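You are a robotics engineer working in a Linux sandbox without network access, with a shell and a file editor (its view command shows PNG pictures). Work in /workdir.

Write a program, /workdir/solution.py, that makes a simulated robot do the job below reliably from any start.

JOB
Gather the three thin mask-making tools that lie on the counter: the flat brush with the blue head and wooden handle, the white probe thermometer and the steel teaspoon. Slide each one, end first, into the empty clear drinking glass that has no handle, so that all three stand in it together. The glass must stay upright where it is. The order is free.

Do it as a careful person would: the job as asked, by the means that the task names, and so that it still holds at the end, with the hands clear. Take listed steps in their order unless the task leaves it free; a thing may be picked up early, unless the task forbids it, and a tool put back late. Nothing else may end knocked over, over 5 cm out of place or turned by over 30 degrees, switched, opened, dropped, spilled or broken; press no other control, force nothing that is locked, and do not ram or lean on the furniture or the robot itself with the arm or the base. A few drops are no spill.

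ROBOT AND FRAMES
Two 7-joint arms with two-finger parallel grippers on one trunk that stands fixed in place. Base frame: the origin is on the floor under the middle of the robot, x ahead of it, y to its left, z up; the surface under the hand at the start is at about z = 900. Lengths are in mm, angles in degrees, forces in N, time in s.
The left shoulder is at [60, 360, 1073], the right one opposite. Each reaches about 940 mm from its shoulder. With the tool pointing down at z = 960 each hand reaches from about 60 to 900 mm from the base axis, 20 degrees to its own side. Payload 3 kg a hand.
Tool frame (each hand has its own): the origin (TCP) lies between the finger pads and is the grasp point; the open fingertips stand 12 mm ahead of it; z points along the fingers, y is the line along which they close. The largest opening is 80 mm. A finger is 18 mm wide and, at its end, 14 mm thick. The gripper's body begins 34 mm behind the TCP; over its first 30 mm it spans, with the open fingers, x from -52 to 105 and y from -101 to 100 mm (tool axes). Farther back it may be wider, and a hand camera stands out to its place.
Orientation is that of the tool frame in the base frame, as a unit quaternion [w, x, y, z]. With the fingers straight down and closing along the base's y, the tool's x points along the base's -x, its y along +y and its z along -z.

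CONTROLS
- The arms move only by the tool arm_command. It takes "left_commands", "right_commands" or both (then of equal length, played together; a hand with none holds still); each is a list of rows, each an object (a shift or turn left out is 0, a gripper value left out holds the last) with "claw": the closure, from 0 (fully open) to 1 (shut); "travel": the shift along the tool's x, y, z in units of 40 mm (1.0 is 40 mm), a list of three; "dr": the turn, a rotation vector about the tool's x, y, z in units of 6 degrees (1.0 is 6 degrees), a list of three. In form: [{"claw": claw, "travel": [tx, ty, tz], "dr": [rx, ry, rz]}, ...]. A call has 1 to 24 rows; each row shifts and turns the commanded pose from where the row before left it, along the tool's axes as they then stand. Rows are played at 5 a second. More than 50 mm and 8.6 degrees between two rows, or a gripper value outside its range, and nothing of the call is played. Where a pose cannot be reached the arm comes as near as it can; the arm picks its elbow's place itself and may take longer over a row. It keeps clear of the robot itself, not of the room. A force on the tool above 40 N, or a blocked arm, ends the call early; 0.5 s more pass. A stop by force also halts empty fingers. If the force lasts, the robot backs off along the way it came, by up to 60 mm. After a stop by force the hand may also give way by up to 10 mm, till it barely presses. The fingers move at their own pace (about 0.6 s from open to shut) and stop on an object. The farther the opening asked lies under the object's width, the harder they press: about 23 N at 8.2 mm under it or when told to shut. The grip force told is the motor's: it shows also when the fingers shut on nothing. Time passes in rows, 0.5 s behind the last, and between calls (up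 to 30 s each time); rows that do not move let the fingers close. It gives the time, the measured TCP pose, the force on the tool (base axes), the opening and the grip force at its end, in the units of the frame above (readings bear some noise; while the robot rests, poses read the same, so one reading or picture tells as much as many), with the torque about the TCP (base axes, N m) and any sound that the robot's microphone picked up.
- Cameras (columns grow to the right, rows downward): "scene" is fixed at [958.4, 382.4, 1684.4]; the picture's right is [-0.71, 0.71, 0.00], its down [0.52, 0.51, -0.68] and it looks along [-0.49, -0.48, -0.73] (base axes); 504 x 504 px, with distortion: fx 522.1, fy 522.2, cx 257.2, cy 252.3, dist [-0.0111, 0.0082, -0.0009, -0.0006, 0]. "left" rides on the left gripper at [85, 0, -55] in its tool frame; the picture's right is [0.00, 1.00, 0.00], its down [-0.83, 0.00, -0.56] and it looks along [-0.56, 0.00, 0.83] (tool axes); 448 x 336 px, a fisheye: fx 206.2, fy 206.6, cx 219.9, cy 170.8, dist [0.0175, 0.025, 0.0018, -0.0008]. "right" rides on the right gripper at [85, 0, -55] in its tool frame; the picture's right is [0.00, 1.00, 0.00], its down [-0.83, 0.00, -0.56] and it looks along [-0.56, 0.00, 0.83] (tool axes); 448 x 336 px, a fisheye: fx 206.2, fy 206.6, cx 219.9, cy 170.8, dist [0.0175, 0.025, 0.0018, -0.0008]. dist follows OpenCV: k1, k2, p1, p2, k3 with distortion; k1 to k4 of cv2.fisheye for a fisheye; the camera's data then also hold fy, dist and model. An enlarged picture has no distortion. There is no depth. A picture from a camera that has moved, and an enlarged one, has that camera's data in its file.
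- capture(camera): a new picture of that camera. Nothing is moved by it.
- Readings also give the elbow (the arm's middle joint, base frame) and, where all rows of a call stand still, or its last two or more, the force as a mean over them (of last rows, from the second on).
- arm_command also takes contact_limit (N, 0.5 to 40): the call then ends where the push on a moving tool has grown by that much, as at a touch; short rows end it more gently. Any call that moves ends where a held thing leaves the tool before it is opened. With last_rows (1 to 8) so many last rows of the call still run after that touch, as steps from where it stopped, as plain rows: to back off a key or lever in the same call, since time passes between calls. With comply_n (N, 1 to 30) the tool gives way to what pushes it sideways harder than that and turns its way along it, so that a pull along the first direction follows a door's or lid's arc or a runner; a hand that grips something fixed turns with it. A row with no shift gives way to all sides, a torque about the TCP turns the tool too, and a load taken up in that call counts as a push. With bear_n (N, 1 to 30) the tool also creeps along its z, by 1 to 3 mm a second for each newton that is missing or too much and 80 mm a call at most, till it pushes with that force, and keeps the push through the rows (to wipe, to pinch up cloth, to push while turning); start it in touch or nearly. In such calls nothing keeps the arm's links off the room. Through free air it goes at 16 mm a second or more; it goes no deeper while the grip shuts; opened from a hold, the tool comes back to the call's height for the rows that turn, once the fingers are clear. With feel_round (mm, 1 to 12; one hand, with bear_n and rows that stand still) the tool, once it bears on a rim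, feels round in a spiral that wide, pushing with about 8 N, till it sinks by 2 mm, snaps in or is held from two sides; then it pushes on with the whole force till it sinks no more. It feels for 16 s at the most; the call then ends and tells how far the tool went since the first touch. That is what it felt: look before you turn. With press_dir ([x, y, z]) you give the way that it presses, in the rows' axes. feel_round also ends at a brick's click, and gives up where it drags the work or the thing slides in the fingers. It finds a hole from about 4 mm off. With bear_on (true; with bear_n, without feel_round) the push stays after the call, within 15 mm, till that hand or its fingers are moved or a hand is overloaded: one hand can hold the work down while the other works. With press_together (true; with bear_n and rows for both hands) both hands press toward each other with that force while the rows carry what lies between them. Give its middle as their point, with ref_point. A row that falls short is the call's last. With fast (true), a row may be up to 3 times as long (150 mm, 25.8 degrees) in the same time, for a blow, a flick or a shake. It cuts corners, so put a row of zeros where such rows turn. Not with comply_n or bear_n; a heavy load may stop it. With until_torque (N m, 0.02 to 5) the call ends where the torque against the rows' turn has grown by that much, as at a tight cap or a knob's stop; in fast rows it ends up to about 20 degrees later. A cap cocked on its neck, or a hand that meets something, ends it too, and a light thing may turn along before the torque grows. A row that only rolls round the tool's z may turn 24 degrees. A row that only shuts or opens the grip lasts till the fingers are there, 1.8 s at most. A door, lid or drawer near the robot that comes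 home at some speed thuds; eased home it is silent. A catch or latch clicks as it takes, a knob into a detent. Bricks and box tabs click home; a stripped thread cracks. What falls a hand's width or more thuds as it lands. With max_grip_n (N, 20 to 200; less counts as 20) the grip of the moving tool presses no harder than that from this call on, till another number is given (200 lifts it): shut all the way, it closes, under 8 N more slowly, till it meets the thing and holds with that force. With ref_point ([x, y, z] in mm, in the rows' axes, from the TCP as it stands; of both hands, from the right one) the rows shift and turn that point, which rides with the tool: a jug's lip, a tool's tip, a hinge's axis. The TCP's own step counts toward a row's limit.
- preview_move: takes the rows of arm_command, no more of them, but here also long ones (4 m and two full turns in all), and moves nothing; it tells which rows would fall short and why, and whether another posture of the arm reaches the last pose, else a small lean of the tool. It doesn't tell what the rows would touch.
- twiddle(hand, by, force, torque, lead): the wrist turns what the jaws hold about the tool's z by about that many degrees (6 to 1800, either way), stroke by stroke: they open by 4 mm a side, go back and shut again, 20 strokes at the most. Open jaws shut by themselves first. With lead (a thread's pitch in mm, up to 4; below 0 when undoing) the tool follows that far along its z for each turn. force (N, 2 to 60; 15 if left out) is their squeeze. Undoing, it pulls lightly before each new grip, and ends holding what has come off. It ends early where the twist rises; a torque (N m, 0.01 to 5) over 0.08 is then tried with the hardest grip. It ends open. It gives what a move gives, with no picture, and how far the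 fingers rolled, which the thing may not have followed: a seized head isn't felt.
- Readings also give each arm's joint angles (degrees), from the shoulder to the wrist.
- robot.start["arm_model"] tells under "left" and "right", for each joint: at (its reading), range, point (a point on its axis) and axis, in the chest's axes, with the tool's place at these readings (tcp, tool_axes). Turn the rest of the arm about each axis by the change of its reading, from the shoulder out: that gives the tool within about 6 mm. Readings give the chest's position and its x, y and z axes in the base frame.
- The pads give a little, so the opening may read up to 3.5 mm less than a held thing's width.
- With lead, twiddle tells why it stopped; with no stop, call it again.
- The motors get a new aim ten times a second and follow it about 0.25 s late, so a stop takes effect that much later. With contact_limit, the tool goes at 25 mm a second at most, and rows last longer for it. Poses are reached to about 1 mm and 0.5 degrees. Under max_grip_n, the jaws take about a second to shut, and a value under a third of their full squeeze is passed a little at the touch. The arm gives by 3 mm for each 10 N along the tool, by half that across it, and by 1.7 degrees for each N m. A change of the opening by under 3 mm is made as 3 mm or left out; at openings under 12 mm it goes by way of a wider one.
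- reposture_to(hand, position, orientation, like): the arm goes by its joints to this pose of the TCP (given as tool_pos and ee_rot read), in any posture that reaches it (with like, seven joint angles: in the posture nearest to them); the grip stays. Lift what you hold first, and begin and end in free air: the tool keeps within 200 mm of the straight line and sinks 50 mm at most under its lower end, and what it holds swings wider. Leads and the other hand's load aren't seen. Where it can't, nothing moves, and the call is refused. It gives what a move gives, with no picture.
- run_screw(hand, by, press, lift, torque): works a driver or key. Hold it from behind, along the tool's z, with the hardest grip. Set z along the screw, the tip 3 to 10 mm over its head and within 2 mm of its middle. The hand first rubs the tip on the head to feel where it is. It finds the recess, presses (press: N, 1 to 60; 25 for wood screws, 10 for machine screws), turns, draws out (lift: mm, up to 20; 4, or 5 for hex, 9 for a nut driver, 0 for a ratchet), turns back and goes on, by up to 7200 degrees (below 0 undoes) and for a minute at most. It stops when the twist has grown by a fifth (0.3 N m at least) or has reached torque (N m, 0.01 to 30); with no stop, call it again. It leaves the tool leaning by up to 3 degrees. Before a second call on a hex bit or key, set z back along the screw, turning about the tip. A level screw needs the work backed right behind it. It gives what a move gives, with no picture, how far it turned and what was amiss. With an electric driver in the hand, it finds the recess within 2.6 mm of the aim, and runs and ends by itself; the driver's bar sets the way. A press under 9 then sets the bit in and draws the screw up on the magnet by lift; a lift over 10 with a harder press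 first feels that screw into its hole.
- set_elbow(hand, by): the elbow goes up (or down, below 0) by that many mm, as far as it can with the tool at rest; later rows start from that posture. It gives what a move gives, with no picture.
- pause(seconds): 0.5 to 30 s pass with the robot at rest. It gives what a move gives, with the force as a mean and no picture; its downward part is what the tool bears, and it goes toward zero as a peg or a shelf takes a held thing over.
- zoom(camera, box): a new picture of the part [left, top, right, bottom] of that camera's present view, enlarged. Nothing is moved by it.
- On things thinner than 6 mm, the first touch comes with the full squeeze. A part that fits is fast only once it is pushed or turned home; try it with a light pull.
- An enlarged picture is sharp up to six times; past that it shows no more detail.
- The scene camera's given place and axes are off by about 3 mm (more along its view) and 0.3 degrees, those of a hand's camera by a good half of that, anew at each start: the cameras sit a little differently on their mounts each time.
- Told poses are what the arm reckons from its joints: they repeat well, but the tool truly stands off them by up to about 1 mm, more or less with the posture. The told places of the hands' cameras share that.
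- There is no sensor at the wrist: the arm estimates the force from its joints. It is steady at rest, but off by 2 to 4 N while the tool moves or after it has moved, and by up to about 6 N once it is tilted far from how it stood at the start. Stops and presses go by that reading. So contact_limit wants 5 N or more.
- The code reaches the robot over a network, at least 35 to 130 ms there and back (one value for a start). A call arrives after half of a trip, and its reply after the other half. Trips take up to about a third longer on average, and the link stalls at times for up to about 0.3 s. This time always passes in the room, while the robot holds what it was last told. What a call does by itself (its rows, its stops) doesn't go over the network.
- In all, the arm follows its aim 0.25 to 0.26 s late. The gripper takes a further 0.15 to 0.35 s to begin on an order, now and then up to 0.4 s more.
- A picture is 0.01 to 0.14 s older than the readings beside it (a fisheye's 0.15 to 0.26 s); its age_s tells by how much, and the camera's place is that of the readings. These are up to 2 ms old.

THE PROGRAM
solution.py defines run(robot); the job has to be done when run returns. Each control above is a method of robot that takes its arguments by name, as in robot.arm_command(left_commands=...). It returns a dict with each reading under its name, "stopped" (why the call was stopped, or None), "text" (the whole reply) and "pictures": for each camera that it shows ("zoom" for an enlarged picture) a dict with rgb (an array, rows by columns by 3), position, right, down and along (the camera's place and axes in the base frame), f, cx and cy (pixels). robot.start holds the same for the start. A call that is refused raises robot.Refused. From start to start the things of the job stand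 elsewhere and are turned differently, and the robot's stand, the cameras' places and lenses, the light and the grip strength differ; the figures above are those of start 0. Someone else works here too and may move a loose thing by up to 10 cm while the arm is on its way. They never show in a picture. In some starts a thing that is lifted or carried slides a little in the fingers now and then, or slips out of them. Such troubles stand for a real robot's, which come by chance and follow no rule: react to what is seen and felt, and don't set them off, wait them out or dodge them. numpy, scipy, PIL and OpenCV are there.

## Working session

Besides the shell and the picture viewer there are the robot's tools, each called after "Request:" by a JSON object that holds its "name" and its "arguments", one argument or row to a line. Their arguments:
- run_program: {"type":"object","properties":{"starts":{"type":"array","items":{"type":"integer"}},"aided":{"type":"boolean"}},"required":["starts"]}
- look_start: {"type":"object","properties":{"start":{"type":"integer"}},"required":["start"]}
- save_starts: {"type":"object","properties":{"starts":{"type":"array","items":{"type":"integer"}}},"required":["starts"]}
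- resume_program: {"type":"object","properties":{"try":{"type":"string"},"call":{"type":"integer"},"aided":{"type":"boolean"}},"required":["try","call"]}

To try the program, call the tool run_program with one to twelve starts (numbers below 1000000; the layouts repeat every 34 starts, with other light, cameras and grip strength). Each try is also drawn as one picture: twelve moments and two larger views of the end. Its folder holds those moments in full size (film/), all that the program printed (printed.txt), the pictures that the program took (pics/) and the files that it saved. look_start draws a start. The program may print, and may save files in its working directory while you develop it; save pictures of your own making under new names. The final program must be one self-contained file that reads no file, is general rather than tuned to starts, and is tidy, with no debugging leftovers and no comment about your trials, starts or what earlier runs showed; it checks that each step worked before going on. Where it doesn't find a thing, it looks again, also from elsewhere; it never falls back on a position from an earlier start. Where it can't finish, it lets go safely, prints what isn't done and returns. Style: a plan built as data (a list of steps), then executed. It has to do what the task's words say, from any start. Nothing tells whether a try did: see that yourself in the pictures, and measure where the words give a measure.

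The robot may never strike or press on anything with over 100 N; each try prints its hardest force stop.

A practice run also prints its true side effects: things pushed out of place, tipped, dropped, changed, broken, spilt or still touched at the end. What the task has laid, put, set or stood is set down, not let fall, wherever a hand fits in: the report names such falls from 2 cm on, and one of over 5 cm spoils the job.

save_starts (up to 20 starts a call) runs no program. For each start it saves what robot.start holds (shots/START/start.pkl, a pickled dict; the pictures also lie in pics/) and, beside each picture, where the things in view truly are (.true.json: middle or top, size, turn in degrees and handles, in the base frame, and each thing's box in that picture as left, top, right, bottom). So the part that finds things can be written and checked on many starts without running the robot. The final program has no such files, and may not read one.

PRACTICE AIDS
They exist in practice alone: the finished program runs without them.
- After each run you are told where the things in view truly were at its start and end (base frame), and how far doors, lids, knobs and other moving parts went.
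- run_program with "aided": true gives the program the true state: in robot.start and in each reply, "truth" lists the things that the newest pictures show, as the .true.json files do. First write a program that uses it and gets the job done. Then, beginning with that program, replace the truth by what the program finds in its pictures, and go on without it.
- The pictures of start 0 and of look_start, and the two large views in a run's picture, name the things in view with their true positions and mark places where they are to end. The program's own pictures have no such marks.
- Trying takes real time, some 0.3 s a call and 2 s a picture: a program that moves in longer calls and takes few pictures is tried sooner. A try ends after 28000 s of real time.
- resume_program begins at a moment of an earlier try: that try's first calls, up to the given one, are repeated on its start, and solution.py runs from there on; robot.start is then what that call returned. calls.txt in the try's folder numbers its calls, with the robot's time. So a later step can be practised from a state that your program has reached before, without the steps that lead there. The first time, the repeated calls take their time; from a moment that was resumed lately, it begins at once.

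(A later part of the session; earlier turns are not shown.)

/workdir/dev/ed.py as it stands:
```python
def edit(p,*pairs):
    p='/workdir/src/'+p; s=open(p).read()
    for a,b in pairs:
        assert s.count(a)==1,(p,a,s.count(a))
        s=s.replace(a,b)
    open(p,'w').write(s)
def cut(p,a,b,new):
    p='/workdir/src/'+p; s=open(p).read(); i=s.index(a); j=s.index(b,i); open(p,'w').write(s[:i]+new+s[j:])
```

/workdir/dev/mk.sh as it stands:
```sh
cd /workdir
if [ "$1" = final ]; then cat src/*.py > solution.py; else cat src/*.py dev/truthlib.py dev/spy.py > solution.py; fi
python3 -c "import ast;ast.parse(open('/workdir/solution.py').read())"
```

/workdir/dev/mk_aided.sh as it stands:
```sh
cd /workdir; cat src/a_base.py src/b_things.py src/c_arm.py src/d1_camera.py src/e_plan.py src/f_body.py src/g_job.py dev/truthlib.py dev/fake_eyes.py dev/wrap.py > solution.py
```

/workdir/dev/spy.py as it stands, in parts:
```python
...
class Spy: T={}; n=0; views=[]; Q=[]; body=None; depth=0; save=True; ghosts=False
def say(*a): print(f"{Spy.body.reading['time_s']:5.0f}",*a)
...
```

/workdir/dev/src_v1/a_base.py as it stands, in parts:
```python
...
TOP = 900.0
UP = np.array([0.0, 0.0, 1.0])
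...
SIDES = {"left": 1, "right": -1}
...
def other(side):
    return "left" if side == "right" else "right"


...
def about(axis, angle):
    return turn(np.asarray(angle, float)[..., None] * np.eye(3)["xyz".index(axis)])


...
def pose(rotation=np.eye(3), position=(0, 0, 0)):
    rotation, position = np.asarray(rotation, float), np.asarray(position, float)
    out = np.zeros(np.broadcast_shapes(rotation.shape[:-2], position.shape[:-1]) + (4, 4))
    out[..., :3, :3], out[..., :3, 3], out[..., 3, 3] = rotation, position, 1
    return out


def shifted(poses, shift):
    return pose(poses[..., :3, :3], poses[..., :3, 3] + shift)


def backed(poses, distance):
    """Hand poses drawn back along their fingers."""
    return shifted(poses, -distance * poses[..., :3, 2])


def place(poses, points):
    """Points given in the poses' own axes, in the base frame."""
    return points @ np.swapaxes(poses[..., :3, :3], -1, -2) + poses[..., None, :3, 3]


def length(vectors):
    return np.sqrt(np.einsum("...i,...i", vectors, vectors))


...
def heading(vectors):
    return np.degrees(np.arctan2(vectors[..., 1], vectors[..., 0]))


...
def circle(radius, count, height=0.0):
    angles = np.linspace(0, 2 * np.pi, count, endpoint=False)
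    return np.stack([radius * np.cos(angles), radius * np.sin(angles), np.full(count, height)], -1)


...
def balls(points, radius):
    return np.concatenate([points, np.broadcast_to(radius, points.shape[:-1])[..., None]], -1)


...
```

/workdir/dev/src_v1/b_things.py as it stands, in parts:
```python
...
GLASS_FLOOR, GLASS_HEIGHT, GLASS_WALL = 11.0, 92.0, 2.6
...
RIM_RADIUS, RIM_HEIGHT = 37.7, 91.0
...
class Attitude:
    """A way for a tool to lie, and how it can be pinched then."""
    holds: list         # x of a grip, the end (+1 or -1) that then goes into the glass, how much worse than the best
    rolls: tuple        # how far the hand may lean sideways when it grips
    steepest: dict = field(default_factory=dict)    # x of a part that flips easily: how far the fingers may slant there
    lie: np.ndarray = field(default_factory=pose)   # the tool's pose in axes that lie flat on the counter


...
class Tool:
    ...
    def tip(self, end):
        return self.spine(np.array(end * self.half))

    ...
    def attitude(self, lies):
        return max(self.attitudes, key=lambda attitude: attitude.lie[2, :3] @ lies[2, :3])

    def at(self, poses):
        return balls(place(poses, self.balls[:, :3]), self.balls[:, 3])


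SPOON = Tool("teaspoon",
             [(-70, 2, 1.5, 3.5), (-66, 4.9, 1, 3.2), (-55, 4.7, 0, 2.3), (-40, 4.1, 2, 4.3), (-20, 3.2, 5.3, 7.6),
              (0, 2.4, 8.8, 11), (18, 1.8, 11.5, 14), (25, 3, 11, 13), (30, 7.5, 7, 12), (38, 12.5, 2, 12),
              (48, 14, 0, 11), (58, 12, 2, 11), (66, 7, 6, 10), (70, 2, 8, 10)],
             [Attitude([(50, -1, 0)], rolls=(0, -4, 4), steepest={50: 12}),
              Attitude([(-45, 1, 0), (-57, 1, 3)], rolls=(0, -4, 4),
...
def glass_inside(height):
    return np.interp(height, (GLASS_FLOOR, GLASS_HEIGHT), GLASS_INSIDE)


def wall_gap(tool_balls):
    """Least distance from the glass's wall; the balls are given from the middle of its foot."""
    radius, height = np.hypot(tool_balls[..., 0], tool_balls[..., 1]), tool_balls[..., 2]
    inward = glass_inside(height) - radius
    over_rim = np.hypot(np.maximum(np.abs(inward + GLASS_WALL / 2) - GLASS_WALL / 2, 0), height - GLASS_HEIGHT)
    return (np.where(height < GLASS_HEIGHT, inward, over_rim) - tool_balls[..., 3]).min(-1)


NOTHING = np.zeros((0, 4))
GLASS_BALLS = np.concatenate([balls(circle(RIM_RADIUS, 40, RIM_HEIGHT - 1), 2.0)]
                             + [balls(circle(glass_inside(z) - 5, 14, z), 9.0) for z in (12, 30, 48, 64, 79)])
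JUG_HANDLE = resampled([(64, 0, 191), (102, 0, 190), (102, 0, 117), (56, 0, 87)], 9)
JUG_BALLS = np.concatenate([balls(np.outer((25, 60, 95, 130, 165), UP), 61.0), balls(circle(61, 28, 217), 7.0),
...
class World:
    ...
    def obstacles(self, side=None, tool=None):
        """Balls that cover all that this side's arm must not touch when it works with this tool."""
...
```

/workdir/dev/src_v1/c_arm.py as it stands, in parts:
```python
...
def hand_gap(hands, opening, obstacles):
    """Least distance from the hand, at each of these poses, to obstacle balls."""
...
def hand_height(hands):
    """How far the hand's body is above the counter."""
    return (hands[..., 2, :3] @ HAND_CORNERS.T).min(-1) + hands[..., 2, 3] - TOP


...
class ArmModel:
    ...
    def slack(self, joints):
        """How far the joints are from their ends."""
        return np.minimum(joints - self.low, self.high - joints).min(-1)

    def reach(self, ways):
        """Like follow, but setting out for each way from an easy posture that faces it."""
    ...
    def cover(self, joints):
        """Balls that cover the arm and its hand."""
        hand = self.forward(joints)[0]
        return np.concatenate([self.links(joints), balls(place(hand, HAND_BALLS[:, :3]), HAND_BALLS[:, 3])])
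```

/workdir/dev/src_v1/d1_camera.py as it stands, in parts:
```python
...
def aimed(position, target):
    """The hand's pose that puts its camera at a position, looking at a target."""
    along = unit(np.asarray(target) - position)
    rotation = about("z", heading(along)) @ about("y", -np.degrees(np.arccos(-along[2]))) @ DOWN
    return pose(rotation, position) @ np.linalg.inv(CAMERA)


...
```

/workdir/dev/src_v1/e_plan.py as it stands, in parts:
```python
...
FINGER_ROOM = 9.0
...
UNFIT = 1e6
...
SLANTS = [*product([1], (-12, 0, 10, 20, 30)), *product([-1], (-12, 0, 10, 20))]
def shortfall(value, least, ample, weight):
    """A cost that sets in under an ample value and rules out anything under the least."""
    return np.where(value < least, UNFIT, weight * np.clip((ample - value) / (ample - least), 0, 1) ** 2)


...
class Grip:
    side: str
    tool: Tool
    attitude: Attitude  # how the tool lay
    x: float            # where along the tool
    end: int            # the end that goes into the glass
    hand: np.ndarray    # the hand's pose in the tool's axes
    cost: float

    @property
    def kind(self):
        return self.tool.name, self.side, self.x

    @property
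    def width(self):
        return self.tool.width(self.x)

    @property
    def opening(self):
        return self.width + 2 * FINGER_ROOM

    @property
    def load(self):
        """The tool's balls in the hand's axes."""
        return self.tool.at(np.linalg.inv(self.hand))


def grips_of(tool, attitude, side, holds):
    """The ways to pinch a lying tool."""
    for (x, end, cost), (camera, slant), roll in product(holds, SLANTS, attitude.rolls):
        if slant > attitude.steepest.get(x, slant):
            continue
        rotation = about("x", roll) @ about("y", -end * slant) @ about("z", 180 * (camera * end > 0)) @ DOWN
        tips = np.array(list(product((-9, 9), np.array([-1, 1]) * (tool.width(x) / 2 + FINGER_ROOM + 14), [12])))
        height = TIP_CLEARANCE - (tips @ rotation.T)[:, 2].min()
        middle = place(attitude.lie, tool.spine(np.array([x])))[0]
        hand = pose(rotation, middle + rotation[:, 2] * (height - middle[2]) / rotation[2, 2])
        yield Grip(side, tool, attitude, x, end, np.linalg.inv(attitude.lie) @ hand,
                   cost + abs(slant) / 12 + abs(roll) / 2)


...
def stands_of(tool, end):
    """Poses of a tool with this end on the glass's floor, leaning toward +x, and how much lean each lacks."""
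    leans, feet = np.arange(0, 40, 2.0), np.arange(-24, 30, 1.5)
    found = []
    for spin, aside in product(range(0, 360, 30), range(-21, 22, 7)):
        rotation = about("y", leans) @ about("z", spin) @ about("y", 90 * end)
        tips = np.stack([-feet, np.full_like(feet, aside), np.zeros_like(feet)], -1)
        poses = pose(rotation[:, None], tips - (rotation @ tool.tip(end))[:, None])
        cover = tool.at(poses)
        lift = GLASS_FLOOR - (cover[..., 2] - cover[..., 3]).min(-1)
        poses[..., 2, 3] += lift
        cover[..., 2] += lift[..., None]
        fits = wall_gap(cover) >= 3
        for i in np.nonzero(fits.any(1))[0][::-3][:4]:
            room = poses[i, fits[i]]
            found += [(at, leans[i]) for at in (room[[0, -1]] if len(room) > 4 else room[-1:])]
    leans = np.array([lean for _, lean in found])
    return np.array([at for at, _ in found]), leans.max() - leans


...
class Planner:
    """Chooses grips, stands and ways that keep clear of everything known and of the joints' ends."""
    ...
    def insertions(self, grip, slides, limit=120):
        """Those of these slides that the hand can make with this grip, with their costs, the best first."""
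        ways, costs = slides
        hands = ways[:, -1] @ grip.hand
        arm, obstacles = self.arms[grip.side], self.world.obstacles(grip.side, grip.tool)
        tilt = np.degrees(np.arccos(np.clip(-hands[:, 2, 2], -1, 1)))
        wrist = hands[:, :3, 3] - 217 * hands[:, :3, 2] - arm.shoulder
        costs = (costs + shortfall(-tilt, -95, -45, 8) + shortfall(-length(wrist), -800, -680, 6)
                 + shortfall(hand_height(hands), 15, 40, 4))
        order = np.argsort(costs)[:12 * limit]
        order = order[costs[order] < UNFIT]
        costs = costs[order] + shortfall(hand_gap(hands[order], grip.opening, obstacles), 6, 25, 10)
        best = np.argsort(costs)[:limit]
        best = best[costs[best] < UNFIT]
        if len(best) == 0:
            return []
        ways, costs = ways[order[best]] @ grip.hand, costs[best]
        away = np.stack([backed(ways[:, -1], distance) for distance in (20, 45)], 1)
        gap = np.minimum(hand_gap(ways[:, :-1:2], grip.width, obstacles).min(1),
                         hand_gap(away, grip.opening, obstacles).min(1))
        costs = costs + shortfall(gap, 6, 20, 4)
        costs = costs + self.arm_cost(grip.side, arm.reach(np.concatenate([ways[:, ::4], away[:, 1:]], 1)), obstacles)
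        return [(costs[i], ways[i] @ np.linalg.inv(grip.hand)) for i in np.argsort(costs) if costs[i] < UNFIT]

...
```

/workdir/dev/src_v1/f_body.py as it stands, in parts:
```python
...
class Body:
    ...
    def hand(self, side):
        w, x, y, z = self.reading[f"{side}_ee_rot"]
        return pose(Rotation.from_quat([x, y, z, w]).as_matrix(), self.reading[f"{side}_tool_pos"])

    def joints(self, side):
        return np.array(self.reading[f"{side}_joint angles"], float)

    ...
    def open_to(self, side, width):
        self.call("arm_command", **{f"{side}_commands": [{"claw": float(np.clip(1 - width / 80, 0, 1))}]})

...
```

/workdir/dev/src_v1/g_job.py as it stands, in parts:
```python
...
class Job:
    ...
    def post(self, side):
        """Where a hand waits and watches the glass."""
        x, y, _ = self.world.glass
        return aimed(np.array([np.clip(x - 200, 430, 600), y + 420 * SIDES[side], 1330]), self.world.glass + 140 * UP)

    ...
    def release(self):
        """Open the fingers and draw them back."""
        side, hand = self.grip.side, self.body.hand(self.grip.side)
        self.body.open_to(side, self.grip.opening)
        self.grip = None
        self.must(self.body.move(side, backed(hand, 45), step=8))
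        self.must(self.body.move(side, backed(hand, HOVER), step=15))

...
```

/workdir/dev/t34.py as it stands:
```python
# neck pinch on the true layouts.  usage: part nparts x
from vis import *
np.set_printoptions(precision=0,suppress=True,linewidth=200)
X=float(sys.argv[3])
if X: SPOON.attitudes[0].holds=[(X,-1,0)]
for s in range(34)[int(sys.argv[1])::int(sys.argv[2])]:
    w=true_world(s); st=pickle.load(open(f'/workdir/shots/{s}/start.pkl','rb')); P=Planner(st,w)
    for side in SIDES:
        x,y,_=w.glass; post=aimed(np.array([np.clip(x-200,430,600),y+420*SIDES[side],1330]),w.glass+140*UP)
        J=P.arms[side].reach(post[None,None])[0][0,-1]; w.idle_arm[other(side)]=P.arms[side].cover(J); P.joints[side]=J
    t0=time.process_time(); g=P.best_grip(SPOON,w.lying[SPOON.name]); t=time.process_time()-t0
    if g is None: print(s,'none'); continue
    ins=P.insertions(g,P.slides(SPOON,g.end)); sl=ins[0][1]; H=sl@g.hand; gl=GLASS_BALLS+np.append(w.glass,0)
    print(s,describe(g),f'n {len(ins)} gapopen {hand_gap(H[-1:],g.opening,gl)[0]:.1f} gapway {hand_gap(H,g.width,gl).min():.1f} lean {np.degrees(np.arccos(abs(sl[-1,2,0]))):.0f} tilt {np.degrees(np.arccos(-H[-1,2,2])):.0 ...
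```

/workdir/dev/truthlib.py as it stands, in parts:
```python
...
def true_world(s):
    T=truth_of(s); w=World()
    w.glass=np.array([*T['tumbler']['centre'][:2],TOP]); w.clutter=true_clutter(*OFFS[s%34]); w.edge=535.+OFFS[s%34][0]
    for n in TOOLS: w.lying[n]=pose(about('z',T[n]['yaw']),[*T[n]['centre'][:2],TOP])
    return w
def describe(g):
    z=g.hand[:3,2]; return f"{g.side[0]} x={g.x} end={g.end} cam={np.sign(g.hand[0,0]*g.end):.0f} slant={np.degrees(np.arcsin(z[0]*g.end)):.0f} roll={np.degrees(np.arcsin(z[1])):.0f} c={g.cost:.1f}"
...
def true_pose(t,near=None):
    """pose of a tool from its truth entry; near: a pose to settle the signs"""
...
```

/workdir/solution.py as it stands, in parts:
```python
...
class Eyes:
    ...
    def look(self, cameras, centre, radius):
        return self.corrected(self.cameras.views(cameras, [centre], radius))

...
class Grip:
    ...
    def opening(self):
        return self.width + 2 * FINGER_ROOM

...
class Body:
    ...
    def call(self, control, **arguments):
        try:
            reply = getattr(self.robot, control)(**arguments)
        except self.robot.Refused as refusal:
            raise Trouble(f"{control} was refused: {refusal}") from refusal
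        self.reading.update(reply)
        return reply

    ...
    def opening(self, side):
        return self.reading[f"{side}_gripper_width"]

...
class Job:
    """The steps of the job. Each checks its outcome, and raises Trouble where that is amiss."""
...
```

```bash
cd /workdir/dev && export OMP_NUM_THREADS=1 OPENBLAS_NUM_THREADS=1 && cat > t35.py <<'E'
from vis import *
np.set_printoptions(precision=0,suppress=True,linewidth=200)
import __main__
tool=SPOON; att=tool.attitudes[0]; att.steepest={}
gl=GLASS_BALLS
# all stands, dense
leans,feet=np.arange(-36,38,4.0),np.arange(-28,30,2.0)
S=[]
for spin in (0,180):
    rot=about('y',leans)@about('z',spin)@about('y',-90)
    tips=np.stack([-feet,0*feet,0*feet],-1)
    P=pose(rot[:,None],tips-(rot@tool.tip(-1))[:,None]); c=tool.at(P); lift=GLASS_FLOOR-(c[...,2]-c[...,3]).min(-1); P[...,2,3]+=lift
    S.append(P[wall_gap(tool.at(P))>=3])
S=np.concatenate(S)
for x in (10,14,17):
  for sl in (0,15,30,45,55):
    SLANTS[:]=[(1,sl)]
    g=[g for g in grips_of(tool,att,'left',[(x,-1,0)])][0]
    row=f'x{x} slant{sl:3d} w{g.width:.1f} '
    for h in (0,6,12):
      for room in (4,9):
        H=shifted(S,h*UP)@g.hand; gap=hand_gap(H,g.width+2*room,gl); i=gap.argmax()
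        row+=f'| h{h} r{room} {gap[i]:4.1f} ln{np.degrees(np.arccos(abs(S[i,2,0]))):2.0f} t{np.degrees(np.arccos(-H[i,2,2])):3.0f} '
    print(row, 'hh',hand_height(pose(position=(0,0,TOP))@g.hand[None]).round())
E
python3 t35.py
```

```text
x10 slant  0 w4.7 | h0 r4 -3.1 ln16 t 74 | h0 r9 -3.9 ln16 t 74 | h6 r4  0.5 ln24 t 66 | h6 r9 -1.6 ln16 t 74 | h12 r4  5.3 ln20 t 70 | h12 r9  3.6 ln16 t 74  hh [48.]
x10 slant 15 w4.7 | h0 r4  0.8 ln20 t 55 | h0 r9 -2.8 ln 8 t 67 | h6 r4  3.7 ln12 t 63 | h6 r9  0.8 ln12 t 63 | h12 r4  7.7 ln 8 t 67 | h12 r9  6.0 ln 8 t 67  hh [43.]
x10 slant 30 w4.7 | h0 r4  2.0 ln12 t 48 | h0 r9 -2.0 ln12 t 48 | h6 r4  4.6 ln 8 t 52 | h6 r9  1.7 ln 8 t 52 | h12 r4  8.6 ln 8 t 52 | h12 r9  6.4 ln 8 t 52  hh [29.]
x10 slant 45 w4.7 | h0 r4  2.6 ln12 t 33 | h0 r9 -1.1 ln12 t 33 | h6 r4  5.6 ln 8 t 37 | h6 r9  2.9 ln 8 t 37 | h12 r4  9.8 ln 8 t 37 | h12 r9  7.8 ln 8 t 37  hh [11.]
x10 slant 55 w4.7 | h0 r4  2.9 ln 4 t 31 | h0 r9 -0.6 ln 4 t 31 | h6 r4  6.3 ln 8 t 27 | h6 r9  3.8 ln 8 t 27 | h12 r4 10.8 ln 8 t 27 | h12 r9  9.0 ln 8 t 27  hh [-2.]
x14 slant  0 w5.0 | h0 r4 -1.6 ln24 t 66 | h0 r9 -2.0 ln 4 t 86 | h6 r4  3.3 ln20 t 70 | h6 r9  1.6 ln16 t 74 | h12 r4  8.1 ln16 t 74 | h12 r9  7.0 ln16 t 74  hh [48.]
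x14 slant 15 w5.0 | h0 r4  2.4 ln16 t 59 | h0 r9 -1.1 ln12 t 63 | h6 r4  6.1 ln12 t 63 | h6 r9  3.8 ln 8 t 67 | h12 r4 10.8 ln 8 t 67 | h12 r9  9.3 ln 8 t 67  hh [43.]
x14 slant 30 w5.0 | h0 r4  3.5 ln 8 t 52 | h0 r9  0.3 ln 8 t 52 | h6 r4  6.8 ln 8 t 52 | h6 r9  4.5 ln 8 t 52 | h12 r4 11.4 ln 8 t 52 | h12 r9  9.6 ln 8 t 52  hh [29.]
x14 slant 45 w5.0 | h0 r4  4.0 ln12 t 33 | h0 r9  0.9 ln12 t 33 | h6 r4  7.6 ln12 t 33 | h6 r9  5.4 ln12 t 33 | h12 r4 12.4 ln12 t 33 | h12 r9 10.7 ln12 t 33  hh [11.]
x14 slant 55 w5.0 | h0 r4  4.3 ln12 t 23 | h0 r9  1.3 ln12 t 23 | h6 r4  8.6 ln12 t 23 | h6 r9  6.5 ln12 t 23 | h12 r4 13.5 ln12 t 23 | h12 r9 11.9 ln12 t 23  hh [-2.]
x17 slant  0 w6.0 | h0 r4  0.6 ln24 t 66 | h0 r9 -1.0 ln12 t 78 | h6 r4  5.4 ln16 t 74 | h6 r9  4.0 ln12 t 78 | h12 r4 10.4 ln16 t 74 | h12 r9  9.8 ln12 t 78  hh [48.]
x17 slant 15 w6.0 | h0 r4  3.6 ln12 t 63 | h0 r9  1.1 ln12 t 63 | h6 r4  8.0 ln12 t 63 | h6 r9  6.2 ln 8 t 67 | h12 r4 13.2 ln 8 t 67 | h12 r9 11.7 ln 4 t 71  hh [43.]
x17 slant 30 w6.0 | h0 r4  4.3 ln12 t 48 | h0 r9  1.6 ln12 t 48 | h6 r4  8.4 ln 8 t 52 | h6 r9  6.4 ln 8 t 52 | h12 r4 13.4 ln 8 t 52 | h12 r9 11.9 ln 8 t 52  hh [29.]
x17 slant 45 w6.0 | h0 r4  4.9 ln12 t 33 | h0 r9  2.4 ln12 t 33 | h6 r4  9.2 ln12 t 33 | h6 r9  7.4 ln12 t 33 | h12 r4 14.3 ln12 t 33 | h12 r9 12.8 ln12 t 33  hh [11.]
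x17 slant 55 w6.0 | h0 r4  5.3 ln12 t 23 | h0 r9  2.9 ln12 t 23 | h6 r4 10.0 ln12 t 23 | h6 r9  8.2 ln12 t 23 | h12 r4 15.1 ln12 t 23 | h12 r9 13.7 ln12 t 23  hh [-2.]
```

```bash
cd /workdir/dev && export OMP_NUM_THREADS=1 OPENBLAS_NUM_THREADS=1 && sed -i 's/^gl=GLASS_BALLS/gl=np.concatenate([balls(circle(glass_inside(z)+1.3,60,z),1.4) for z in np.arange(90.7,50,-4)])/; s/for h in (0,6,12)/for h in (0,5)/; s/for room in (4,9)/for room in (3,5,9)/' t35.py && python3 t35.py
```

```text
x10 slant  0 w4.7 | h0 r3 -1.4 ln28 t118 | h0 r5 -1.4 ln28 t118 | h0 r9 -1.4 ln28 t118 | h5 r3 -0.2 ln36 t 54 | h5 r5 -0.2 ln36 t 54 | h5 r9 -1.1 ln24 t 66  hh [48.]
x10 slant 15 w4.7 | h0 r3  3.8 ln36 t 39 | h0 r5  2.5 ln24 t 51 | h0 r9  1.4 ln24 t 51 | h5 r3  7.0 ln20 t 55 | h5 r5  6.2 ln24 t 51 | h5 r9  3.1 ln20 t 55  hh [43.]
x10 slant 30 w4.7 | h0 r3  8.2 ln20 t 40 | h0 r5  6.4 ln28 t 32 | h0 r9  2.8 ln20 t 40 | h5 r3 10.0 ln16 t 44 | h5 r5  8.4 ln16 t 44 | h5 r9  5.8 ln16 t 44  hh [29.]
x10 slant 45 w4.7 | h0 r3  9.7 ln16 t 29 | h0 r5  8.1 ln16 t 29 | h0 r9  5.4 ln20 t 25 | h5 r3 12.3 ln12 t 33 | h5 r5 11.2 ln16 t 29 | h5 r9  9.4 ln16 t 29  hh [11.]
x10 slant 55 w4.7 | h0 r3 11.3 ln16 t 19 | h0 r5 10.1 ln20 t 15 | h0 r9  7.9 ln16 t 19 | h5 r3 14.2 ln12 t 23 | h5 r5 13.2 ln12 t 23 | h5 r9  9.9 ln 4 t 31  hh [-2.]
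x14 slant  0 w5.0 | h0 r3 -1.4 ln28 t118 | h0 r5 -1.4 ln28 t118 | h0 r9 -1.4 ln28 t118 | h5 r3  2.5 ln36 t 54 | h5 r5  2.4 ln20 t 70 | h5 r9  1.7 ln28 t 62  hh [48.]
x14 slant 15 w5.0 | h0 r3  5.8 ln24 t 51 | h0 r5  4.8 ln24 t 51 | h0 r9  2.7 ln16 t 59 | h5 r3  9.6 ln20 t 55 | h5 r5  8.1 ln16 t 59 | h5 r9  5.1 ln16 t 59  hh [43.]
x14 slant 30 w5.0 | h0 r3  9.2 ln12 t 48 | h0 r5  7.5 ln12 t 48 | h0 r9  4.6 ln16 t 44 | h5 r3 12.0 ln12 t 48 | h5 r5 10.7 ln12 t 48 | h5 r9  8.7 ln16 t 44  hh [29.]
x14 slant 45 w5.0 | h0 r3 11.1 ln12 t 33 | h0 r5  9.8 ln16 t 29 | h0 r9  8.1 ln16 t 29 | h5 r3 14.6 ln12 t 33 | h5 r5 13.6 ln16 t 29 | h5 r9 10.7 ln 4 t 41  hh [11.]
x14 slant 55 w5.0 | h0 r3 12.9 ln16 t 19 | h0 r5 11.7 ln20 t 15 | h0 r9  9.2 ln 8 t 27 | h5 r3 15.9 ln 8 t 27 | h5 r5 14.2 ln 4 t 31 | h5 r9 10.7 ln 4 t 31  hh [-2.]
x17 slant  0 w6.0 | h0 r3  0.6 ln24 t 66 | h0 r5  0.5 ln20 t 70 | h0 r9 -0.3 ln28 t 62 | h5 r3  5.1 ln20 t 70 | h5 r5  4.3 ln32 t 58 | h5 r9  3.3 ln24 t 66  hh [48.]
x17 slant 15 w6.0 | h0 r3  7.6 ln20 t 55 | h0 r5  6.6 ln16 t 59 | h0 r9  3.1 ln16 t 59 | h5 r3 10.8 ln16 t 59 | h5 r5  9.3 ln16 t 59 | h5 r9  6.9 ln16 t 59  hh [43.]
x17 slant 30 w6.0 | h0 r3 10.2 ln12 t 48 | h0 r5  8.7 ln12 t 48 | h0 r9  6.4 ln16 t 44 | h5 r3 13.4 ln12 t 48 | h5 r5 12.4 ln16 t 44 | h5 r9 10.2 ln12 t 48  hh [29.]
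x17 slant 45 w6.0 | h0 r3 12.4 ln12 t 33 | h0 r5 11.4 ln16 t 29 | h0 r9  9.5 ln12 t 33 | h5 r3 16.3 ln12 t 33 | h5 r5 14.4 ln 8 t 37 | h5 r9 10.4 ln 8 t 37  hh [11.]
x17 slant 55 w6.0 | h0 r3 14.1 ln12 t 23 | h0 r5 12.7 ln 8 t 27 | h0 r9  9.5 ln 4 t 31 | h5 r3 16.2 ln 4 t 31 | h5 r5 14.4 ln 4 t 31 | h5 r9 10.6 ln12 t 23  hh [-2.]
```

```bash
cd /workdir/dev && export OMP_NUM_THREADS=1 OPENBLAS_NUM_THREADS=1 && grep -n "steepest\|\.opening\b" ../src/*.py | cut -c1-170 && python3 - <<'E'
from ed import *
edit('b_things.py',
("    steepest: dict = field(default_factory=dict)    # x of a part that flips easily: how far the fingers may slant there\n",
 "    slants: dict = field(default_factory=dict)      # x of a grip: the least and the most that the fingers may slant\n"),
("[Attitude([(50, -1, 0)], rolls=(0, -4, 4), steepest={50: 12}),",
 "[Attitude([(14, -1, 0), (48, -1, 28)], rolls=(0, -4, 4), slants={14: (20, 30), 48: (-12, 12)}),"),
("""GLASS_BALLS = np.concatenate([balls(circle(RIM_RADIUS, 40, RIM_HEIGHT - 1), 2.0)]
                             + [balls(circle(glass_inside(z) - 5, 14, z), 9.0) for z in (12, 30, 48, 64, 79)])
""","""GLASS_BALLS = np.concatenate([balls(circle(RIM_RADIUS, count, z), 2.0) for count, z in ((40, 90), (28, 81), (28, 72))]
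                             + [balls(circle(glass_inside(z) - 5, 14, z), 9.0) for z in (12, 28, 44, 59)])
"""))
edit('e_plan.py',
("""        if slant > attitude.steepest.get(x, slant):
            continue
""","""        if slant != np.clip(slant, *attitude.slants.get(x, (-90, 90))):
            continue
"""),
("""    @property
    def load(self):
""","""    @property
    def loosened(self):
        \"\"\"The opening that lets the tool go: small for a thin part, so that the fingers fit in the glass's mouth.\"\"\"
        return self.opening if self.width > 8 else self.width + FINGER_ROOM

    @property
    def load(self):
"""),
("""        costs = (costs + shortfall(-tilt, -95, -45, 8) + shortfall(-length(wrist), -800, -680, 6)
                 + shortfall(hand_height(hands), 15, 40, 4))
""","""        pads = place(hands, np.outer((-1, 1), (0, grip.loosened / 2 + 7, 0))) - self.world.glass
        costs = (costs + shortfall(-tilt, -95, -45, 8) + shortfall(-length(wrist), -800, -680, 6)
                 + shortfall(hand_height(hands), 15, 40, 4) + UNFIT * (wall_gap(balls(pads, 9.0)) < 6))
"""),
("shortfall(hand_gap(hands[order], grip.opening, obstacles), 6, 25, 10)","shortfall(hand_gap(hands[order], grip.loosened, obstacles), 6, 25, 10)"),
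("""        gap = np.minimum(hand_gap(ways[:, :-1:2], grip.width, obstacles).min(1),
                         hand_gap(away, grip.opening, obstacles).min(1))
""","""        gap = np.minimum(hand_gap(ways[:, [0, 3, 6, 7]], grip.width, obstacles).min(1),
                         hand_gap(away, grip.loosened, obstacles).min(1))
"""))
edit('g_job.py',("""        self.body.open_to(side, self.grip.opening)
        self.grip = None
""","""        self.body.open_to(side, self.grip.loosened)
        self.grip = None
"""))
E
sed -i 's/hand_gap(H\[-1:\],g.opening,gl)/hand_gap(H[-1:],g.loosened,gl)/' t34.py
(timeout 550 python3 t34.py 0 4 0 > a.txt &  timeout 550 python3 t34.py 1 4 0 > b.txt; wait); cat a.txt b.txt
```

```text
../src/b_things.py:14:    steepest: dict = field(default_factory=dict)    # x of a part that flips easily: how far the fingers may slant there
../src/b_things.py:62:             [Attitude([(50, -1, 0)], rolls=(0, -4, 4), steepest={50: 12}),
../src/d1_camera.py:38:        return {side: (self.body.hand(side), self.body.opening(side), arm.links(self.body.joints(side)))
../src/e_plan.py:49:        if slant > attitude.steepest.get(x, slant):
../src/e_plan.py:144:            hands, openings = lies @ np.array([grip.hand for grip in options]), [grip.opening for grip in options]
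../src/e_plan.py:199:        costs = costs[order] + shortfall(hand_gap(hands[order], grip.opening, obstacles), 6, 25, 10)
../src/e_plan.py:207:                         hand_gap(away, grip.opening, obstacles).min(1))
../src/e_plan.py:220:        way = self.way_down(side, grip.tool, hand, grip.opening)
../src/e_plan.py:283:                     + shortfall(hand_gap(places @ grip.hand, grip.opening, obstacles), 15, 50, 6))
../src/f_body.py:30:        return self.opening(side) < 1.2
../src/g_job.py:40:        return self.planner.transit(side, self.body.joints(side), self.body.hand(side), goal, self.body.opening(side),
../src/g_job.py:62:        if self.body.opening(side) < 70:
../src/g_job.py:71:        if not within(self.body.hand(side), self.post(side), 25, 5) or self.body.opening(side) < 70:
../src/g_job.py:123:        self.body.open_to(side, grip.opening)
../src/g_job.py:152:        if self.body.shut_on_nothing(grip.side) or not -12 < self.body.opening(grip.side) - grip.width < 4:
../src/g_job.py:153:            self.body.open_to(grip.side, grip.opening)
../src/g_job.py:163:        self.body.open_to(side, self.grip.opening)
0 l x=14 end=-1 cam=1 slant=30 roll=0 c=18.3 n 3 gapopen 6.1 gapway 10.0 lean 30 tilt 30 tcp [ 2. -1. 93.] t8
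4 l x=14 end=-1 cam=1 slant=30 roll=0 c=15.4 n 13 gapopen 6.1 gapway 10.0 lean 30 tilt 30 tcp [ 3.  1. 93.] t8
8 l x=14 end=-1 cam=1 slant=30 roll=0 c=15.5 n 16 gapopen 6.1 gapway 10.0 lean 30 tilt 30 tcp [ 2.  1. 93.] t7
12 l x=48 end=-1 cam=1 slant=-0 roll=0 c=32.0 n 56 gapopen 17.2 gapway 12.4 lean 32 tilt 63 tcp [ 35.  -8. 117.] t4
16 l x=14 end=-1 cam=1 slant=30 roll=0 c=15.3 n 15 gapopen 6.1 gapway 10.0 lean 30 tilt 30 tcp [ 3.  1. 93.] t6
20 l x=14 end=-1 cam=1 slant=30 roll=0 c=15.5 n 15 gapopen 6.1 gapway 10.0 lean 30 tilt 30 tcp [ 2.  1. 93.] t7
24 l x=14 end=-1 cam=1 slant=30 roll=0 c=16.0 n 8 gapopen 6.1 gapway 10.0 lean 30 tilt 30 tcp [ 3. -1. 93.] t8
28 l x=14 end=-1 cam=1 slant=30 roll=0 c=17.2 n 11 gapopen 6.0 gapway 10.1 lean 30 tilt 30 tcp [ 3.  0. 93.] t6
32 l x=14 end=-1 cam=1 slant=30 roll=0 c=19.2 n 2 gapopen 6.1 gapway 10.0 lean 30 tilt 30 tcp [ 2. -1. 93.] t8
1 l x=14 end=-1 cam=1 slant=30 roll=0 c=15.8 n 9 gapopen 6.1 gapway 10.0 lean 30 tilt 30 tcp [ 3. -1. 93.] t7
5 l x=48 end=-1 cam=1 slant=-12 roll=4 c=44.2 n 15 gapopen 14.6 gapway 8.5 lean 32 tilt 73 tcp [ 30.  13. 117.] t2
9 l x=14 end=-1 cam=1 slant=30 roll=0 c=17.2 n 15 gapopen 6.1 gapway 10.0 lean 30 tilt 30 tcp [ 1. -2. 93.] t6
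13 l x=14 end=-1 cam=1 slant=30 roll=0 c=15.9 n 12 gapopen 6.1 gapway 10.0 lean 30 tilt 30 tcp [ 2. -1. 93.] t8
17 l x=14 end=-1 cam=1 slant=30 roll=0 c=15.3 n 12 gapopen 6.1 gapway 10.0 lean 30 tilt 30 tcp [ 3. -1. 93.] t6
21 l x=14 end=-1 cam=1 slant=30 roll=0 c=15.3 n 10 gapopen 6.1 gapway 10.0 lean 30 tilt 30 tcp [ 2. -1. 93.] t5
25 l x=14 end=-1 cam=1 slant=30 roll=0 c=15.3 n 12 gapopen 6.1 gapway 10.0 lean 30 tilt 30 tcp [ 3. -1. 93.] t7
29 l x=14 end=-1 cam=1 slant=30 roll=0 c=15.6 n 15 gapopen 6.1 gapway 10.0 lean 30 tilt 30 tcp [ 2.  1. 93.] t7
33 l x=14 end=-1 cam=1 slant=30 roll=0 c=15.9 n 20 gapopen 6.1 gapway 10.0 lean 30 tilt 30 tcp [ 2.  1. 93.] t7
```

```bash
cd /workdir/dev && export OMP_NUM_THREADS=1 OPENBLAS_NUM_THREADS=1 && cat > t36.py <<'E'
from vis import *
np.set_printoptions(precision=0,suppress=True,linewidth=200)
tool=SPOON; att=tool.attitudes[0]; att.slants={}
leans,feet=np.arange(0,38,4.0),np.arange(0,31,3.0)
for x,sl in ((14,30),(10,30),(17,30),(14,38)):
    SLANTS[:]=[(1,sl)]; g=next(grips_of(tool,att,'left',[(x,-1,0)]))
    best=None
    for spin in (0,180):
        rot=about('y',leans)@about('z',spin)@about('y',-90)
        tips=np.stack([-feet,0*feet,0*feet],-1)
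        P=pose(rot[:,None],tips-(rot@tool.tip(-1))[:,None]); c=tool.at(P); P[...,2,3]+=GLASS_FLOOR-(c[...,2]-c[...,3]).min(-1)
        G=np.where(wall_gap(tool.at(P))>=3,hand_gap(P@g.hand,14,GLASS_BALLS),np.nan)
        if best is None or np.nanmax(G)>np.nanmax(best[1]): best=spin,G,(P@g.hand)[...,2,3]
    print('x',x,'slant',sl,'spin',best[0],'feet',feet)
    for l,r,z in zip(leans,best[1],best[2]): print('  ',l,r,'z',z[0].round())
E
python3 t36.py
```

```text
x 14 slant 30 spin 0 feet [ 0.  3.  6.  9. 12. 15. 18. 21. 24. 27. 30.]
   0.0 [ 1. -0. -0. -0. -1. -2. -2. -2. nan nan nan] z 97.0
   4.0 [ 3.  1.  2.  1.  1.  0. -1. -2. -2. -2. nan] z 98.0
   8.0 [ 6.  4.  4.  2.  3.  2.  2.  1. -1. -1. nan] z 98.0
   12.0 [ 8.  7.  6.  5.  4.  3.  3.  3.  3.  1. nan] z 98.0
   16.0 [ 5.  7.  8.  7.  6.  5.  4.  3.  3.  3. nan] z 98.0
   20.0 [ 1.  2.  5.  6.  8.  7.  6.  5.  4.  3. nan] z 97.0
   24.0 [-2. -1. -1.  1.  4.  6.  7.  6.  6.  5. nan] z 96.0
   28.0 [nan -2. -2. -1. -0.  2.  4.  6.  7.  6. nan] z 94.0
   32.0 [nan nan nan -2. -2. -1.  1.  4.  5.  7. nan] z 92.0
   36.0 [nan nan nan nan nan nan nan nan  1.  3. nan] z 89.0
x 10 slant 30 spin 0 feet [ 0.  3.  6.  9. 12. 15. 18. 21. 24. 27. 30.]
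   0.0 [-2. -2. -2. -2. -2. -2. -2. -2. nan nan nan] z 94.0
   4.0 [ 0. -1. -1. -2. -2. -2. -2. -2. -2. -2. nan] z 94.0
   8.0 [ 3.  2.  1. -0. -1. -1. -1. -1. -2. -2. nan] z 95.0
   12.0 [ 6.  5.  4.  3.  1.  0. -0.  0. -0. -1. nan] z 95.0
   16.0 [ 4.  6.  6.  5.  4.  3.  1.  0. -0.  0. nan] z 94.0
   20.0 [-1.  2.  4.  6.  6.  5.  4.  3.  1.  0. nan] z 93.0
   24.0 [-2. -1.  0.  3.  5.  6.  6.  5.  3.  3. nan] z 92.0
   28.0 [nan -2. -1. -0.  2.  4.  6.  6.  5.  4. nan] z 91.0
   32.0 [nan nan nan -2. -1.  1.  1.  4.  6.  6. nan] z 89.0
   36.0 [nan nan nan nan nan nan nan nan  2.  5. nan] z 86.0
x 17 slant 30 spin 0 feet [ 0.  3.  6.  9. 12. 15. 18. 21. 24. 27. 30.]
   0.0 [ 3.  2.  2.  2.  0. -1. -2. -2. nan nan nan] z 100.0
   4.0 [ 5.  4.  4.  4.  4.  2.  1. -1. -1. -2. nan] z 101.0
   8.0 [ 8.  6.  6.  5.  5.  5.  5.  3.  1. -0. nan] z 101.0
   12.0 [ 9.  8.  8.  7.  7.  6.  6.  6.  5.  3. nan] z 101.0
   16.0 [ 6.  8.  9.  9.  8.  7.  7.  6.  6.  6. nan] z 100.0
   20.0 [ 2.  4.  6.  7.  9.  9.  8.  7.  7.  6. nan] z 99.0
   24.0 [-2. -1.  0.  2.  4.  6.  8.  8.  8.  7. nan] z 98.0
   28.0 [nan -2. -2. -2. -1.  0.  3.  5.  7.  8. nan] z 96.0
   32.0 [nan nan nan -2. -2. -1. -1.  1.  4.  6. nan] z 94.0
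   36.0 [nan nan nan nan nan nan nan nan  1.  3. nan] z 92.0
x 14 slant 38 spin 0 feet [ 0.  3.  6.  9. 12. 15. 18. 21. 24. 27. 30.]
   0.0 [ 2.  2.  2.  0. -1. -2. -2. -2. nan nan nan] z 98.0
   4.0 [ 5.  4.  4.  4.  3.  1. -1. -1. -2. -2. nan] z 99.0
   8.0 [ 7.  6.  5.  5.  5.  5.  3.  1. -1. -1. nan] z 99.0
   12.0 [ 9.  8.  8.  7.  6.  6.  6.  5.  3.  1. nan] z 99.0
   16.0 [ 5.  7.  8.  8.  8.  7.  6.  6.  6.  5. nan] z 99.0
   20.0 [ 0.  2.  4.  6.  8.  8.  8.  7.  6.  6. nan] z 98.0
   24.0 [-2. -2. -1.  1.  4.  6.  8.  8.  7.  7. nan] z 97.0
   28.0 [nan -2. -2. -1.  0.  3.  5.  7.  8.  7. nan] z 95.0
   32.0 [nan nan nan -2. -1. -1.  1.  4.  6.  8. nan] z 93.0
   36.0 [nan nan nan nan nan nan nan nan  1.  3. nan] z 90.0
```

```bash
cd /workdir/dev && export OMP_NUM_THREADS=1 OPENBLAS_NUM_THREADS=1 && python3 - <<'E'
from ed import *
edit('b_things.py',("[(14, -1, 0), (48, -1, 28)], rolls=(0, -4, 4), slants={14: (20, 30)","[(15, -1, 0), (48, -1, 35)], rolls=(0, -4, 4), slants={15: (20, 30)"))
edit('e_plan.py',
("""            found += [(at, leans[i]) for at in (room[[0, -1]] if len(room) > 4 else room[-1:])]
""","""            stride = 3 if aside == 0 else max(4, len(room) - 1)
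            found += [(at, leans[i]) for at in room[::-stride]]
"""),
("UNFIT * (wall_gap(balls(pads, 9.0)) < 6))","UNFIT * (wall_gap(balls(pads, 9.0)) < 4))"),
("""        costs = costs[order] + shortfall(hand_gap(hands[order], grip.loosened, obstacles), 6, 25, 10)
""","""        least, gap = 6 if self.world.standing else 4, hand_gap(hands[order], grip.loosened, obstacles)
        costs = costs[order] + shortfall(gap, least, 25, 10) + shortfall(gap, least, 9, 8)
"""),
("costs = costs + shortfall(gap, 6, 20, 4)","costs = costs + shortfall(gap, least, 20, 4)"))
E
(timeout 570 python3 t34.py 0 2 0 > a.txt &  timeout 570 python3 t34.py 1 2 0 > b.txt; wait); cat a.txt b.txt | sort -n
```

```text
0 l x=15 end=-1 cam=1 slant=30 roll=0 c=16.3 n 102 gapopen 7.5 gapway 10.6 lean 24 tilt 36 tcp [ 3. -3. 96.] t11
1 l x=15 end=-1 cam=1 slant=30 roll=0 c=14.8 n 116 gapopen 7.5 gapway 10.6 lean 24 tilt 36 tcp [ 5.  0. 96.] t9
2 l x=15 end=-1 cam=1 slant=30 roll=0 c=15.0 n 96 gapopen 7.5 gapway 10.6 lean 24 tilt 36 tcp [ 5.  0. 96.] t9
3 r x=15 end=-1 cam=1 slant=30 roll=0 c=14.6 n 114 gapopen 7.5 gapway 10.6 lean 24 tilt 36 tcp [ 3.  3. 96.] t11
4 l x=15 end=-1 cam=1 slant=30 roll=0 c=14.7 n 115 gapopen 7.5 gapway 10.6 lean 24 tilt 36 tcp [ 5.  0. 96.] t11
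5 l x=48 end=-1 cam=1 slant=-12 roll=4 c=50.0 n 37 gapopen 14.6 gapway 8.5 lean 32 tilt 73 tcp [ 30.  13. 117.] t2
6 l x=15 end=-1 cam=1 slant=30 roll=0 c=14.8 n 118 gapopen 7.5 gapway 10.6 lean 24 tilt 36 tcp [ 3. -3. 96.] t5
7 l x=15 end=-1 cam=1 slant=30 roll=0 c=14.7 n 113 gapopen 7.5 gapway 10.6 lean 24 tilt 36 tcp [ 5.  0. 96.] t9
8 l x=15 end=-1 cam=1 slant=30 roll=0 c=15.0 n 99 gapopen 7.5 gapway 10.6 lean 24 tilt 36 tcp [ 5.  0. 96.] t9
9 l x=15 end=-1 cam=-1 slant=20 roll=0 c=16.3 n 97 gapopen 6.4 gapway 9.1 lean 24 tilt 46 tcp [ 5.  0. 95.] t9
10 l x=15 end=-1 cam=1 slant=20 roll=0 c=19.6 n 26 gapopen 6.2 gapway 9.1 lean 24 tilt 46 tcp [ 4. -2. 95.] t8
11 l x=15 end=-1 cam=-1 slant=20 roll=-4 c=19.7 n 91 gapopen 5.8 gapway 8.7 lean 30 tilt 40 tcp [ 3.  6. 94.] t5
12 l x=48 end=-1 cam=1 slant=-0 roll=0 c=38.7 n 61 gapopen 17.2 gapway 12.4 lean 32 tilt 63 tcp [ 35.  -8. 117.] t5
13 l x=15 end=-1 cam=1 slant=30 roll=0 c=15.3 n 115 gapopen 7.5 gapway 10.6 lean 24 tilt 36 tcp [ 3. -3. 96.] t12
14 l x=15 end=-1 cam=1 slant=30 roll=0 c=18.6 n 33 gapopen 8.1 gapway 11.4 lean 18 tilt 42 tcp [ 3. -3. 98.] t10
15 l x=15 end=-1 cam=1 slant=30 roll=0 c=17.6 n 72 gapopen 7.9 gapway 11.2 lean 18 tilt 42 tcp [ 4. -2. 98.] t12
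16 l x=15 end=-1 cam=1 slant=30 roll=0 c=14.5 n 109 gapopen 7.5 gapway 10.6 lean 24 tilt 36 tcp [ 5.  0. 96.] t9
17 l x=15 end=-1 cam=1 slant=30 roll=0 c=14.5 n 120 gapopen 7.5 gapway 10.6 lean 24 tilt 36 tcp [ 3. -3. 96.] t11
18 l x=15 end=-1 cam=1 slant=30 roll=0 c=14.5 n 104 gapopen 7.5 gapway 10.6 lean 24 tilt 36 tcp [ 3. -3. 96.] t9
19 l x=15 end=-1 cam=1 slant=30 roll=0 c=14.5 n 107 gapopen 7.5 gapway 10.6 lean 24 tilt 36 tcp [ 5.  0. 96.] t6
20 l x=15 end=-1 cam=1 slant=30 roll=0 c=15.0 n 113 gapopen 7.5 gapway 10.6 lean 24 tilt 36 tcp [ 5.  0. 96.] t9
21 l x=15 end=-1 cam=1 slant=30 roll=0 c=14.5 n 116 gapopen 7.5 gapway 10.6 lean 24 tilt 36 tcp [ 3. -3. 96.] t8
22 l x=15 end=-1 cam=1 slant=30 roll=0 c=14.8 n 120 gapopen 7.5 gapway 10.6 lean 24 tilt 36 tcp [ 5.  0. 96.] t10
23 l x=15 end=-1 cam=1 slant=30 roll=3 c=17.0 n 102 gapopen 7.5 gapway 10.9 lean 24 tilt 36 tcp [ 4.  1. 98.] t7
24 l x=15 end=-1 cam=1 slant=30 roll=0 c=15.0 n 116 gapopen 7.5 gapway 10.6 lean 24 tilt 36 tcp [ 5.  0. 96.] t9
25 l x=15 end=-1 cam=1 slant=30 roll=0 c=14.5 n 120 gapopen 7.5 gapway 10.6 lean 24 tilt 36 tcp [ 5.  0. 96.] t9
26 l x=15 end=-1 cam=1 slant=20 roll=0 c=16.7 n 68 gapopen 6.4 gapway 9.1 lean 24 tilt 46 tcp [ 5.  0. 95.] t8
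27 l x=15 end=-1 cam=1 slant=30 roll=0 c=15.1 n 114 gapopen 7.5 gapway 10.6 lean 24 tilt 36 tcp [ 3. -3. 96.] t6
28 l x=15 end=-1 cam=1 slant=30 roll=0 c=16.7 n 116 gapopen 7.5 gapway 10.6 lean 24 tilt 36 tcp [ 5.  0. 96.] t8
29 l x=15 end=-1 cam=1 slant=30 roll=0 c=15.3 n 105 gapopen 7.5 gapway 10.6 lean 24 tilt 36 tcp [ 5.  0. 96.] t11
30 l x=15 end=-1 cam=1 slant=30 roll=0 c=18.3 n 44 gapopen 7.9 gapway 11.2 lean 18 tilt 42 tcp [ 4. -2. 98.] t7
31 l x=15 end=-1 cam=1 slant=30 roll=0 c=17.1 n 84 gapopen 7.4 gapway 10.5 lean 24 tilt 36 tcp [ 5. -1. 96.] t6
32 l x=15 end=-1 cam=1 slant=30 roll=0 c=16.5 n 95 gapopen 7.5 gapway 10.6 lean 24 tilt 36 tcp [ 3. -3. 96.] t10
33 l x=15 end=-1 cam=1 slant=30 roll=0 c=15.5 n 81 gapopen 7.5 gapway 10.6 lean 24 tilt 36 tcp [ 5.  0. 96.] t9
```

```bash
cd /workdir/dev && export OMP_NUM_THREADS=1 OPENBLAS_NUM_THREADS=1 && cat > t37.py <<'E'
from vis import *
np.set_printoptions(precision=0,suppress=True,linewidth=200)
for s in (5,12):
    w=true_world(s); st=pickle.load(open(f'/workdir/shots/{s}/start.pkl','rb')); P=Planner(st,w)
    for side in SIDES:
        x,y,_=w.glass; post=aimed(np.array([np.clip(x-200,430,600),y+420*SIDES[side],1330]),w.glass+140*UP)
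        J=P.arms[side].reach(post[None,None])[0][0,-1]; w.idle_arm[other(side)]=P.arms[side].cover(J); P.joints[side]=J
    L=w.lying[SPOON.name]; print(s,'glass',w.glass,'spoon',L[:2,3],heading(L[:3,0]).round(),{n[:5]:(a[:2,3],heading(a[:3,0]).round()) for n,a in w.lying.items()})
    SPOON.attitudes[0].slants={}; SPOON.attitudes[0].rolls=(0,)
    for side in SIDES:
        ob=w.obstacles(side,SPOON)
        for g in grips_of(SPOON,SPOON.attitudes[0],side,[(15,-1,0)]):
            H=L@g.hand; ways=np.stack([backed(H,d) for d in (70,35,0)])[None]
            j,m=P.arms[side].reach(ways)
            if m[0]<30: print('  ',describe(g),'gap',hand_gap(ways,g.opening,ob).min().round(),'miss',m.round(1),'slack',P.arms[side].slack(j).min().round())
E
python3 t37.py
```

```text
5 glass [788.  76. 900.] spoon [785. 220.] -98.0 {'teasp': (array([785., 220.]), np.float64(-98.0)), 'flat ': (array([803., -89.]), np.float64(43.0)), 'probe': (array([ 792., -448.]), np.float64(-148.0))}
   l x=15 end=-1 cam=1 slant=-12 roll=0 c=1.0 gap 17.0 miss [0.] slack 46.0
   l x=15 end=-1 cam=1 slant=-0 roll=0 c=0.0 gap 24.0 miss [0.] slack 45.0
   l x=15 end=-1 cam=1 slant=10 roll=0 c=0.8 gap 20.0 miss [0.] slack 43.0
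   l x=15 end=-1 cam=1 slant=20 roll=0 c=1.7 gap 3.0 miss [0.] slack 40.0
   l x=15 end=-1 cam=1 slant=30 roll=0 c=2.5 gap -2.0 miss [0.] slack 35.0
   l x=15 end=-1 cam=-1 slant=-12 roll=0 c=1.0 gap -2.0 miss [0.] slack 38.0
   l x=15 end=-1 cam=-1 slant=-0 roll=0 c=0.0 gap -4.0 miss [0.] slack 30.0
   l x=15 end=-1 cam=-1 slant=10 roll=0 c=0.8 gap -9.0 miss [0.] slack 24.0
   l x=15 end=-1 cam=-1 slant=20 roll=0 c=1.7 gap -9.0 miss [0.] slack 18.0
12 glass [657. 221. 900.] spoon [764. 399.] -25.0 {'teasp': (array([764., 399.]), np.float64(-25.0)), 'flat ': (array([ 737., -301.]), np.float64(-64.0)), 'probe': (array([ 607., -353.]), np.float64(-62.0))}
   l x=15 end=-1 cam=1 slant=-12 roll=0 c=1.0 gap 63.0 miss [0.] slack 65.0
   l x=15 end=-1 cam=1 slant=-0 roll=0 c=0.0 gap 53.0 miss [0.] slack 53.0
   l x=15 end=-1 cam=1 slant=10 roll=0 c=0.8 gap 47.0 miss [0.] slack 34.0
   l x=15 end=-1 cam=-1 slant=-12 roll=0 c=1.0 gap 63.0 miss [0.] slack 2.0
   l x=15 end=-1 cam=-1 slant=-0 roll=0 c=0.0 gap 48.0 miss [0.] slack 7.0
   l x=15 end=-1 cam=-1 slant=10 roll=0 c=0.8 gap 31.0 miss [0.] slack 9.0
```

```bash
cd /workdir && cat > dev/x_spoon.py <<'E'

class Enough(Exception): pass
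_confirm=Job.confirm
def confirm(self,tool):
    _confirm(self,tool)
    if tool is SPOON: raise Enough
Job.confirm=confirm
def peek(what):
    j=Spy.job; g=j.grip
    if g is None: return
    Spy.body.call('zoom',camera=other(g.side),box=[100,50,340,290]) if what=='x' else None
    t=Spy.T.get(g.tool.name)
    if t:
        H=Spy.body.hand(g.side); loc=np.linalg.inv(true_pose(t,H@np.linalg.inv(g.hand)))@H
        say('   true hold',what,f'x {loc[0,3]:.1f} z {loc[2,3]:.1f} slant {np.degrees(np.arcsin(loc[0,2])):.0f} roll {np.degrees(np.arcsin(loc[1,2])):.0f} w {Spy.body.opening(g.side)} handz {H[2,3]:.0f}')
_ch=Job.check_hold
def check_hold(self):
    r=_ch(self); peek('held'); return r
Job.check_hold=check_hold
_lg=Job.let_go
def let_go(self,tool):
    self.eyes.look(['scene',other(self.grip.side)],self.world.glass+70*UP,70); peek('in'); say('   glass',Spy.T.get('tumbler',{}).get('centre'),Spy.T.get('tumbler',{}).get('tilt'),'believed',self.world.glass,'foot',Spy.T.get(tool.name,{}).get('foot_top_z'))
    _lg(self,tool)
Job.let_go=let_go
_run2=_run
def _run(robot):
    try: _run2(robot)
    except Enough: print('Enough')
E
sh dev/mk.sh && cat dev/x_spoon.py >> solution.py && python3 -c "import ast;ast.parse(open('solution.py').read())"
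```

```text
(no output)
```

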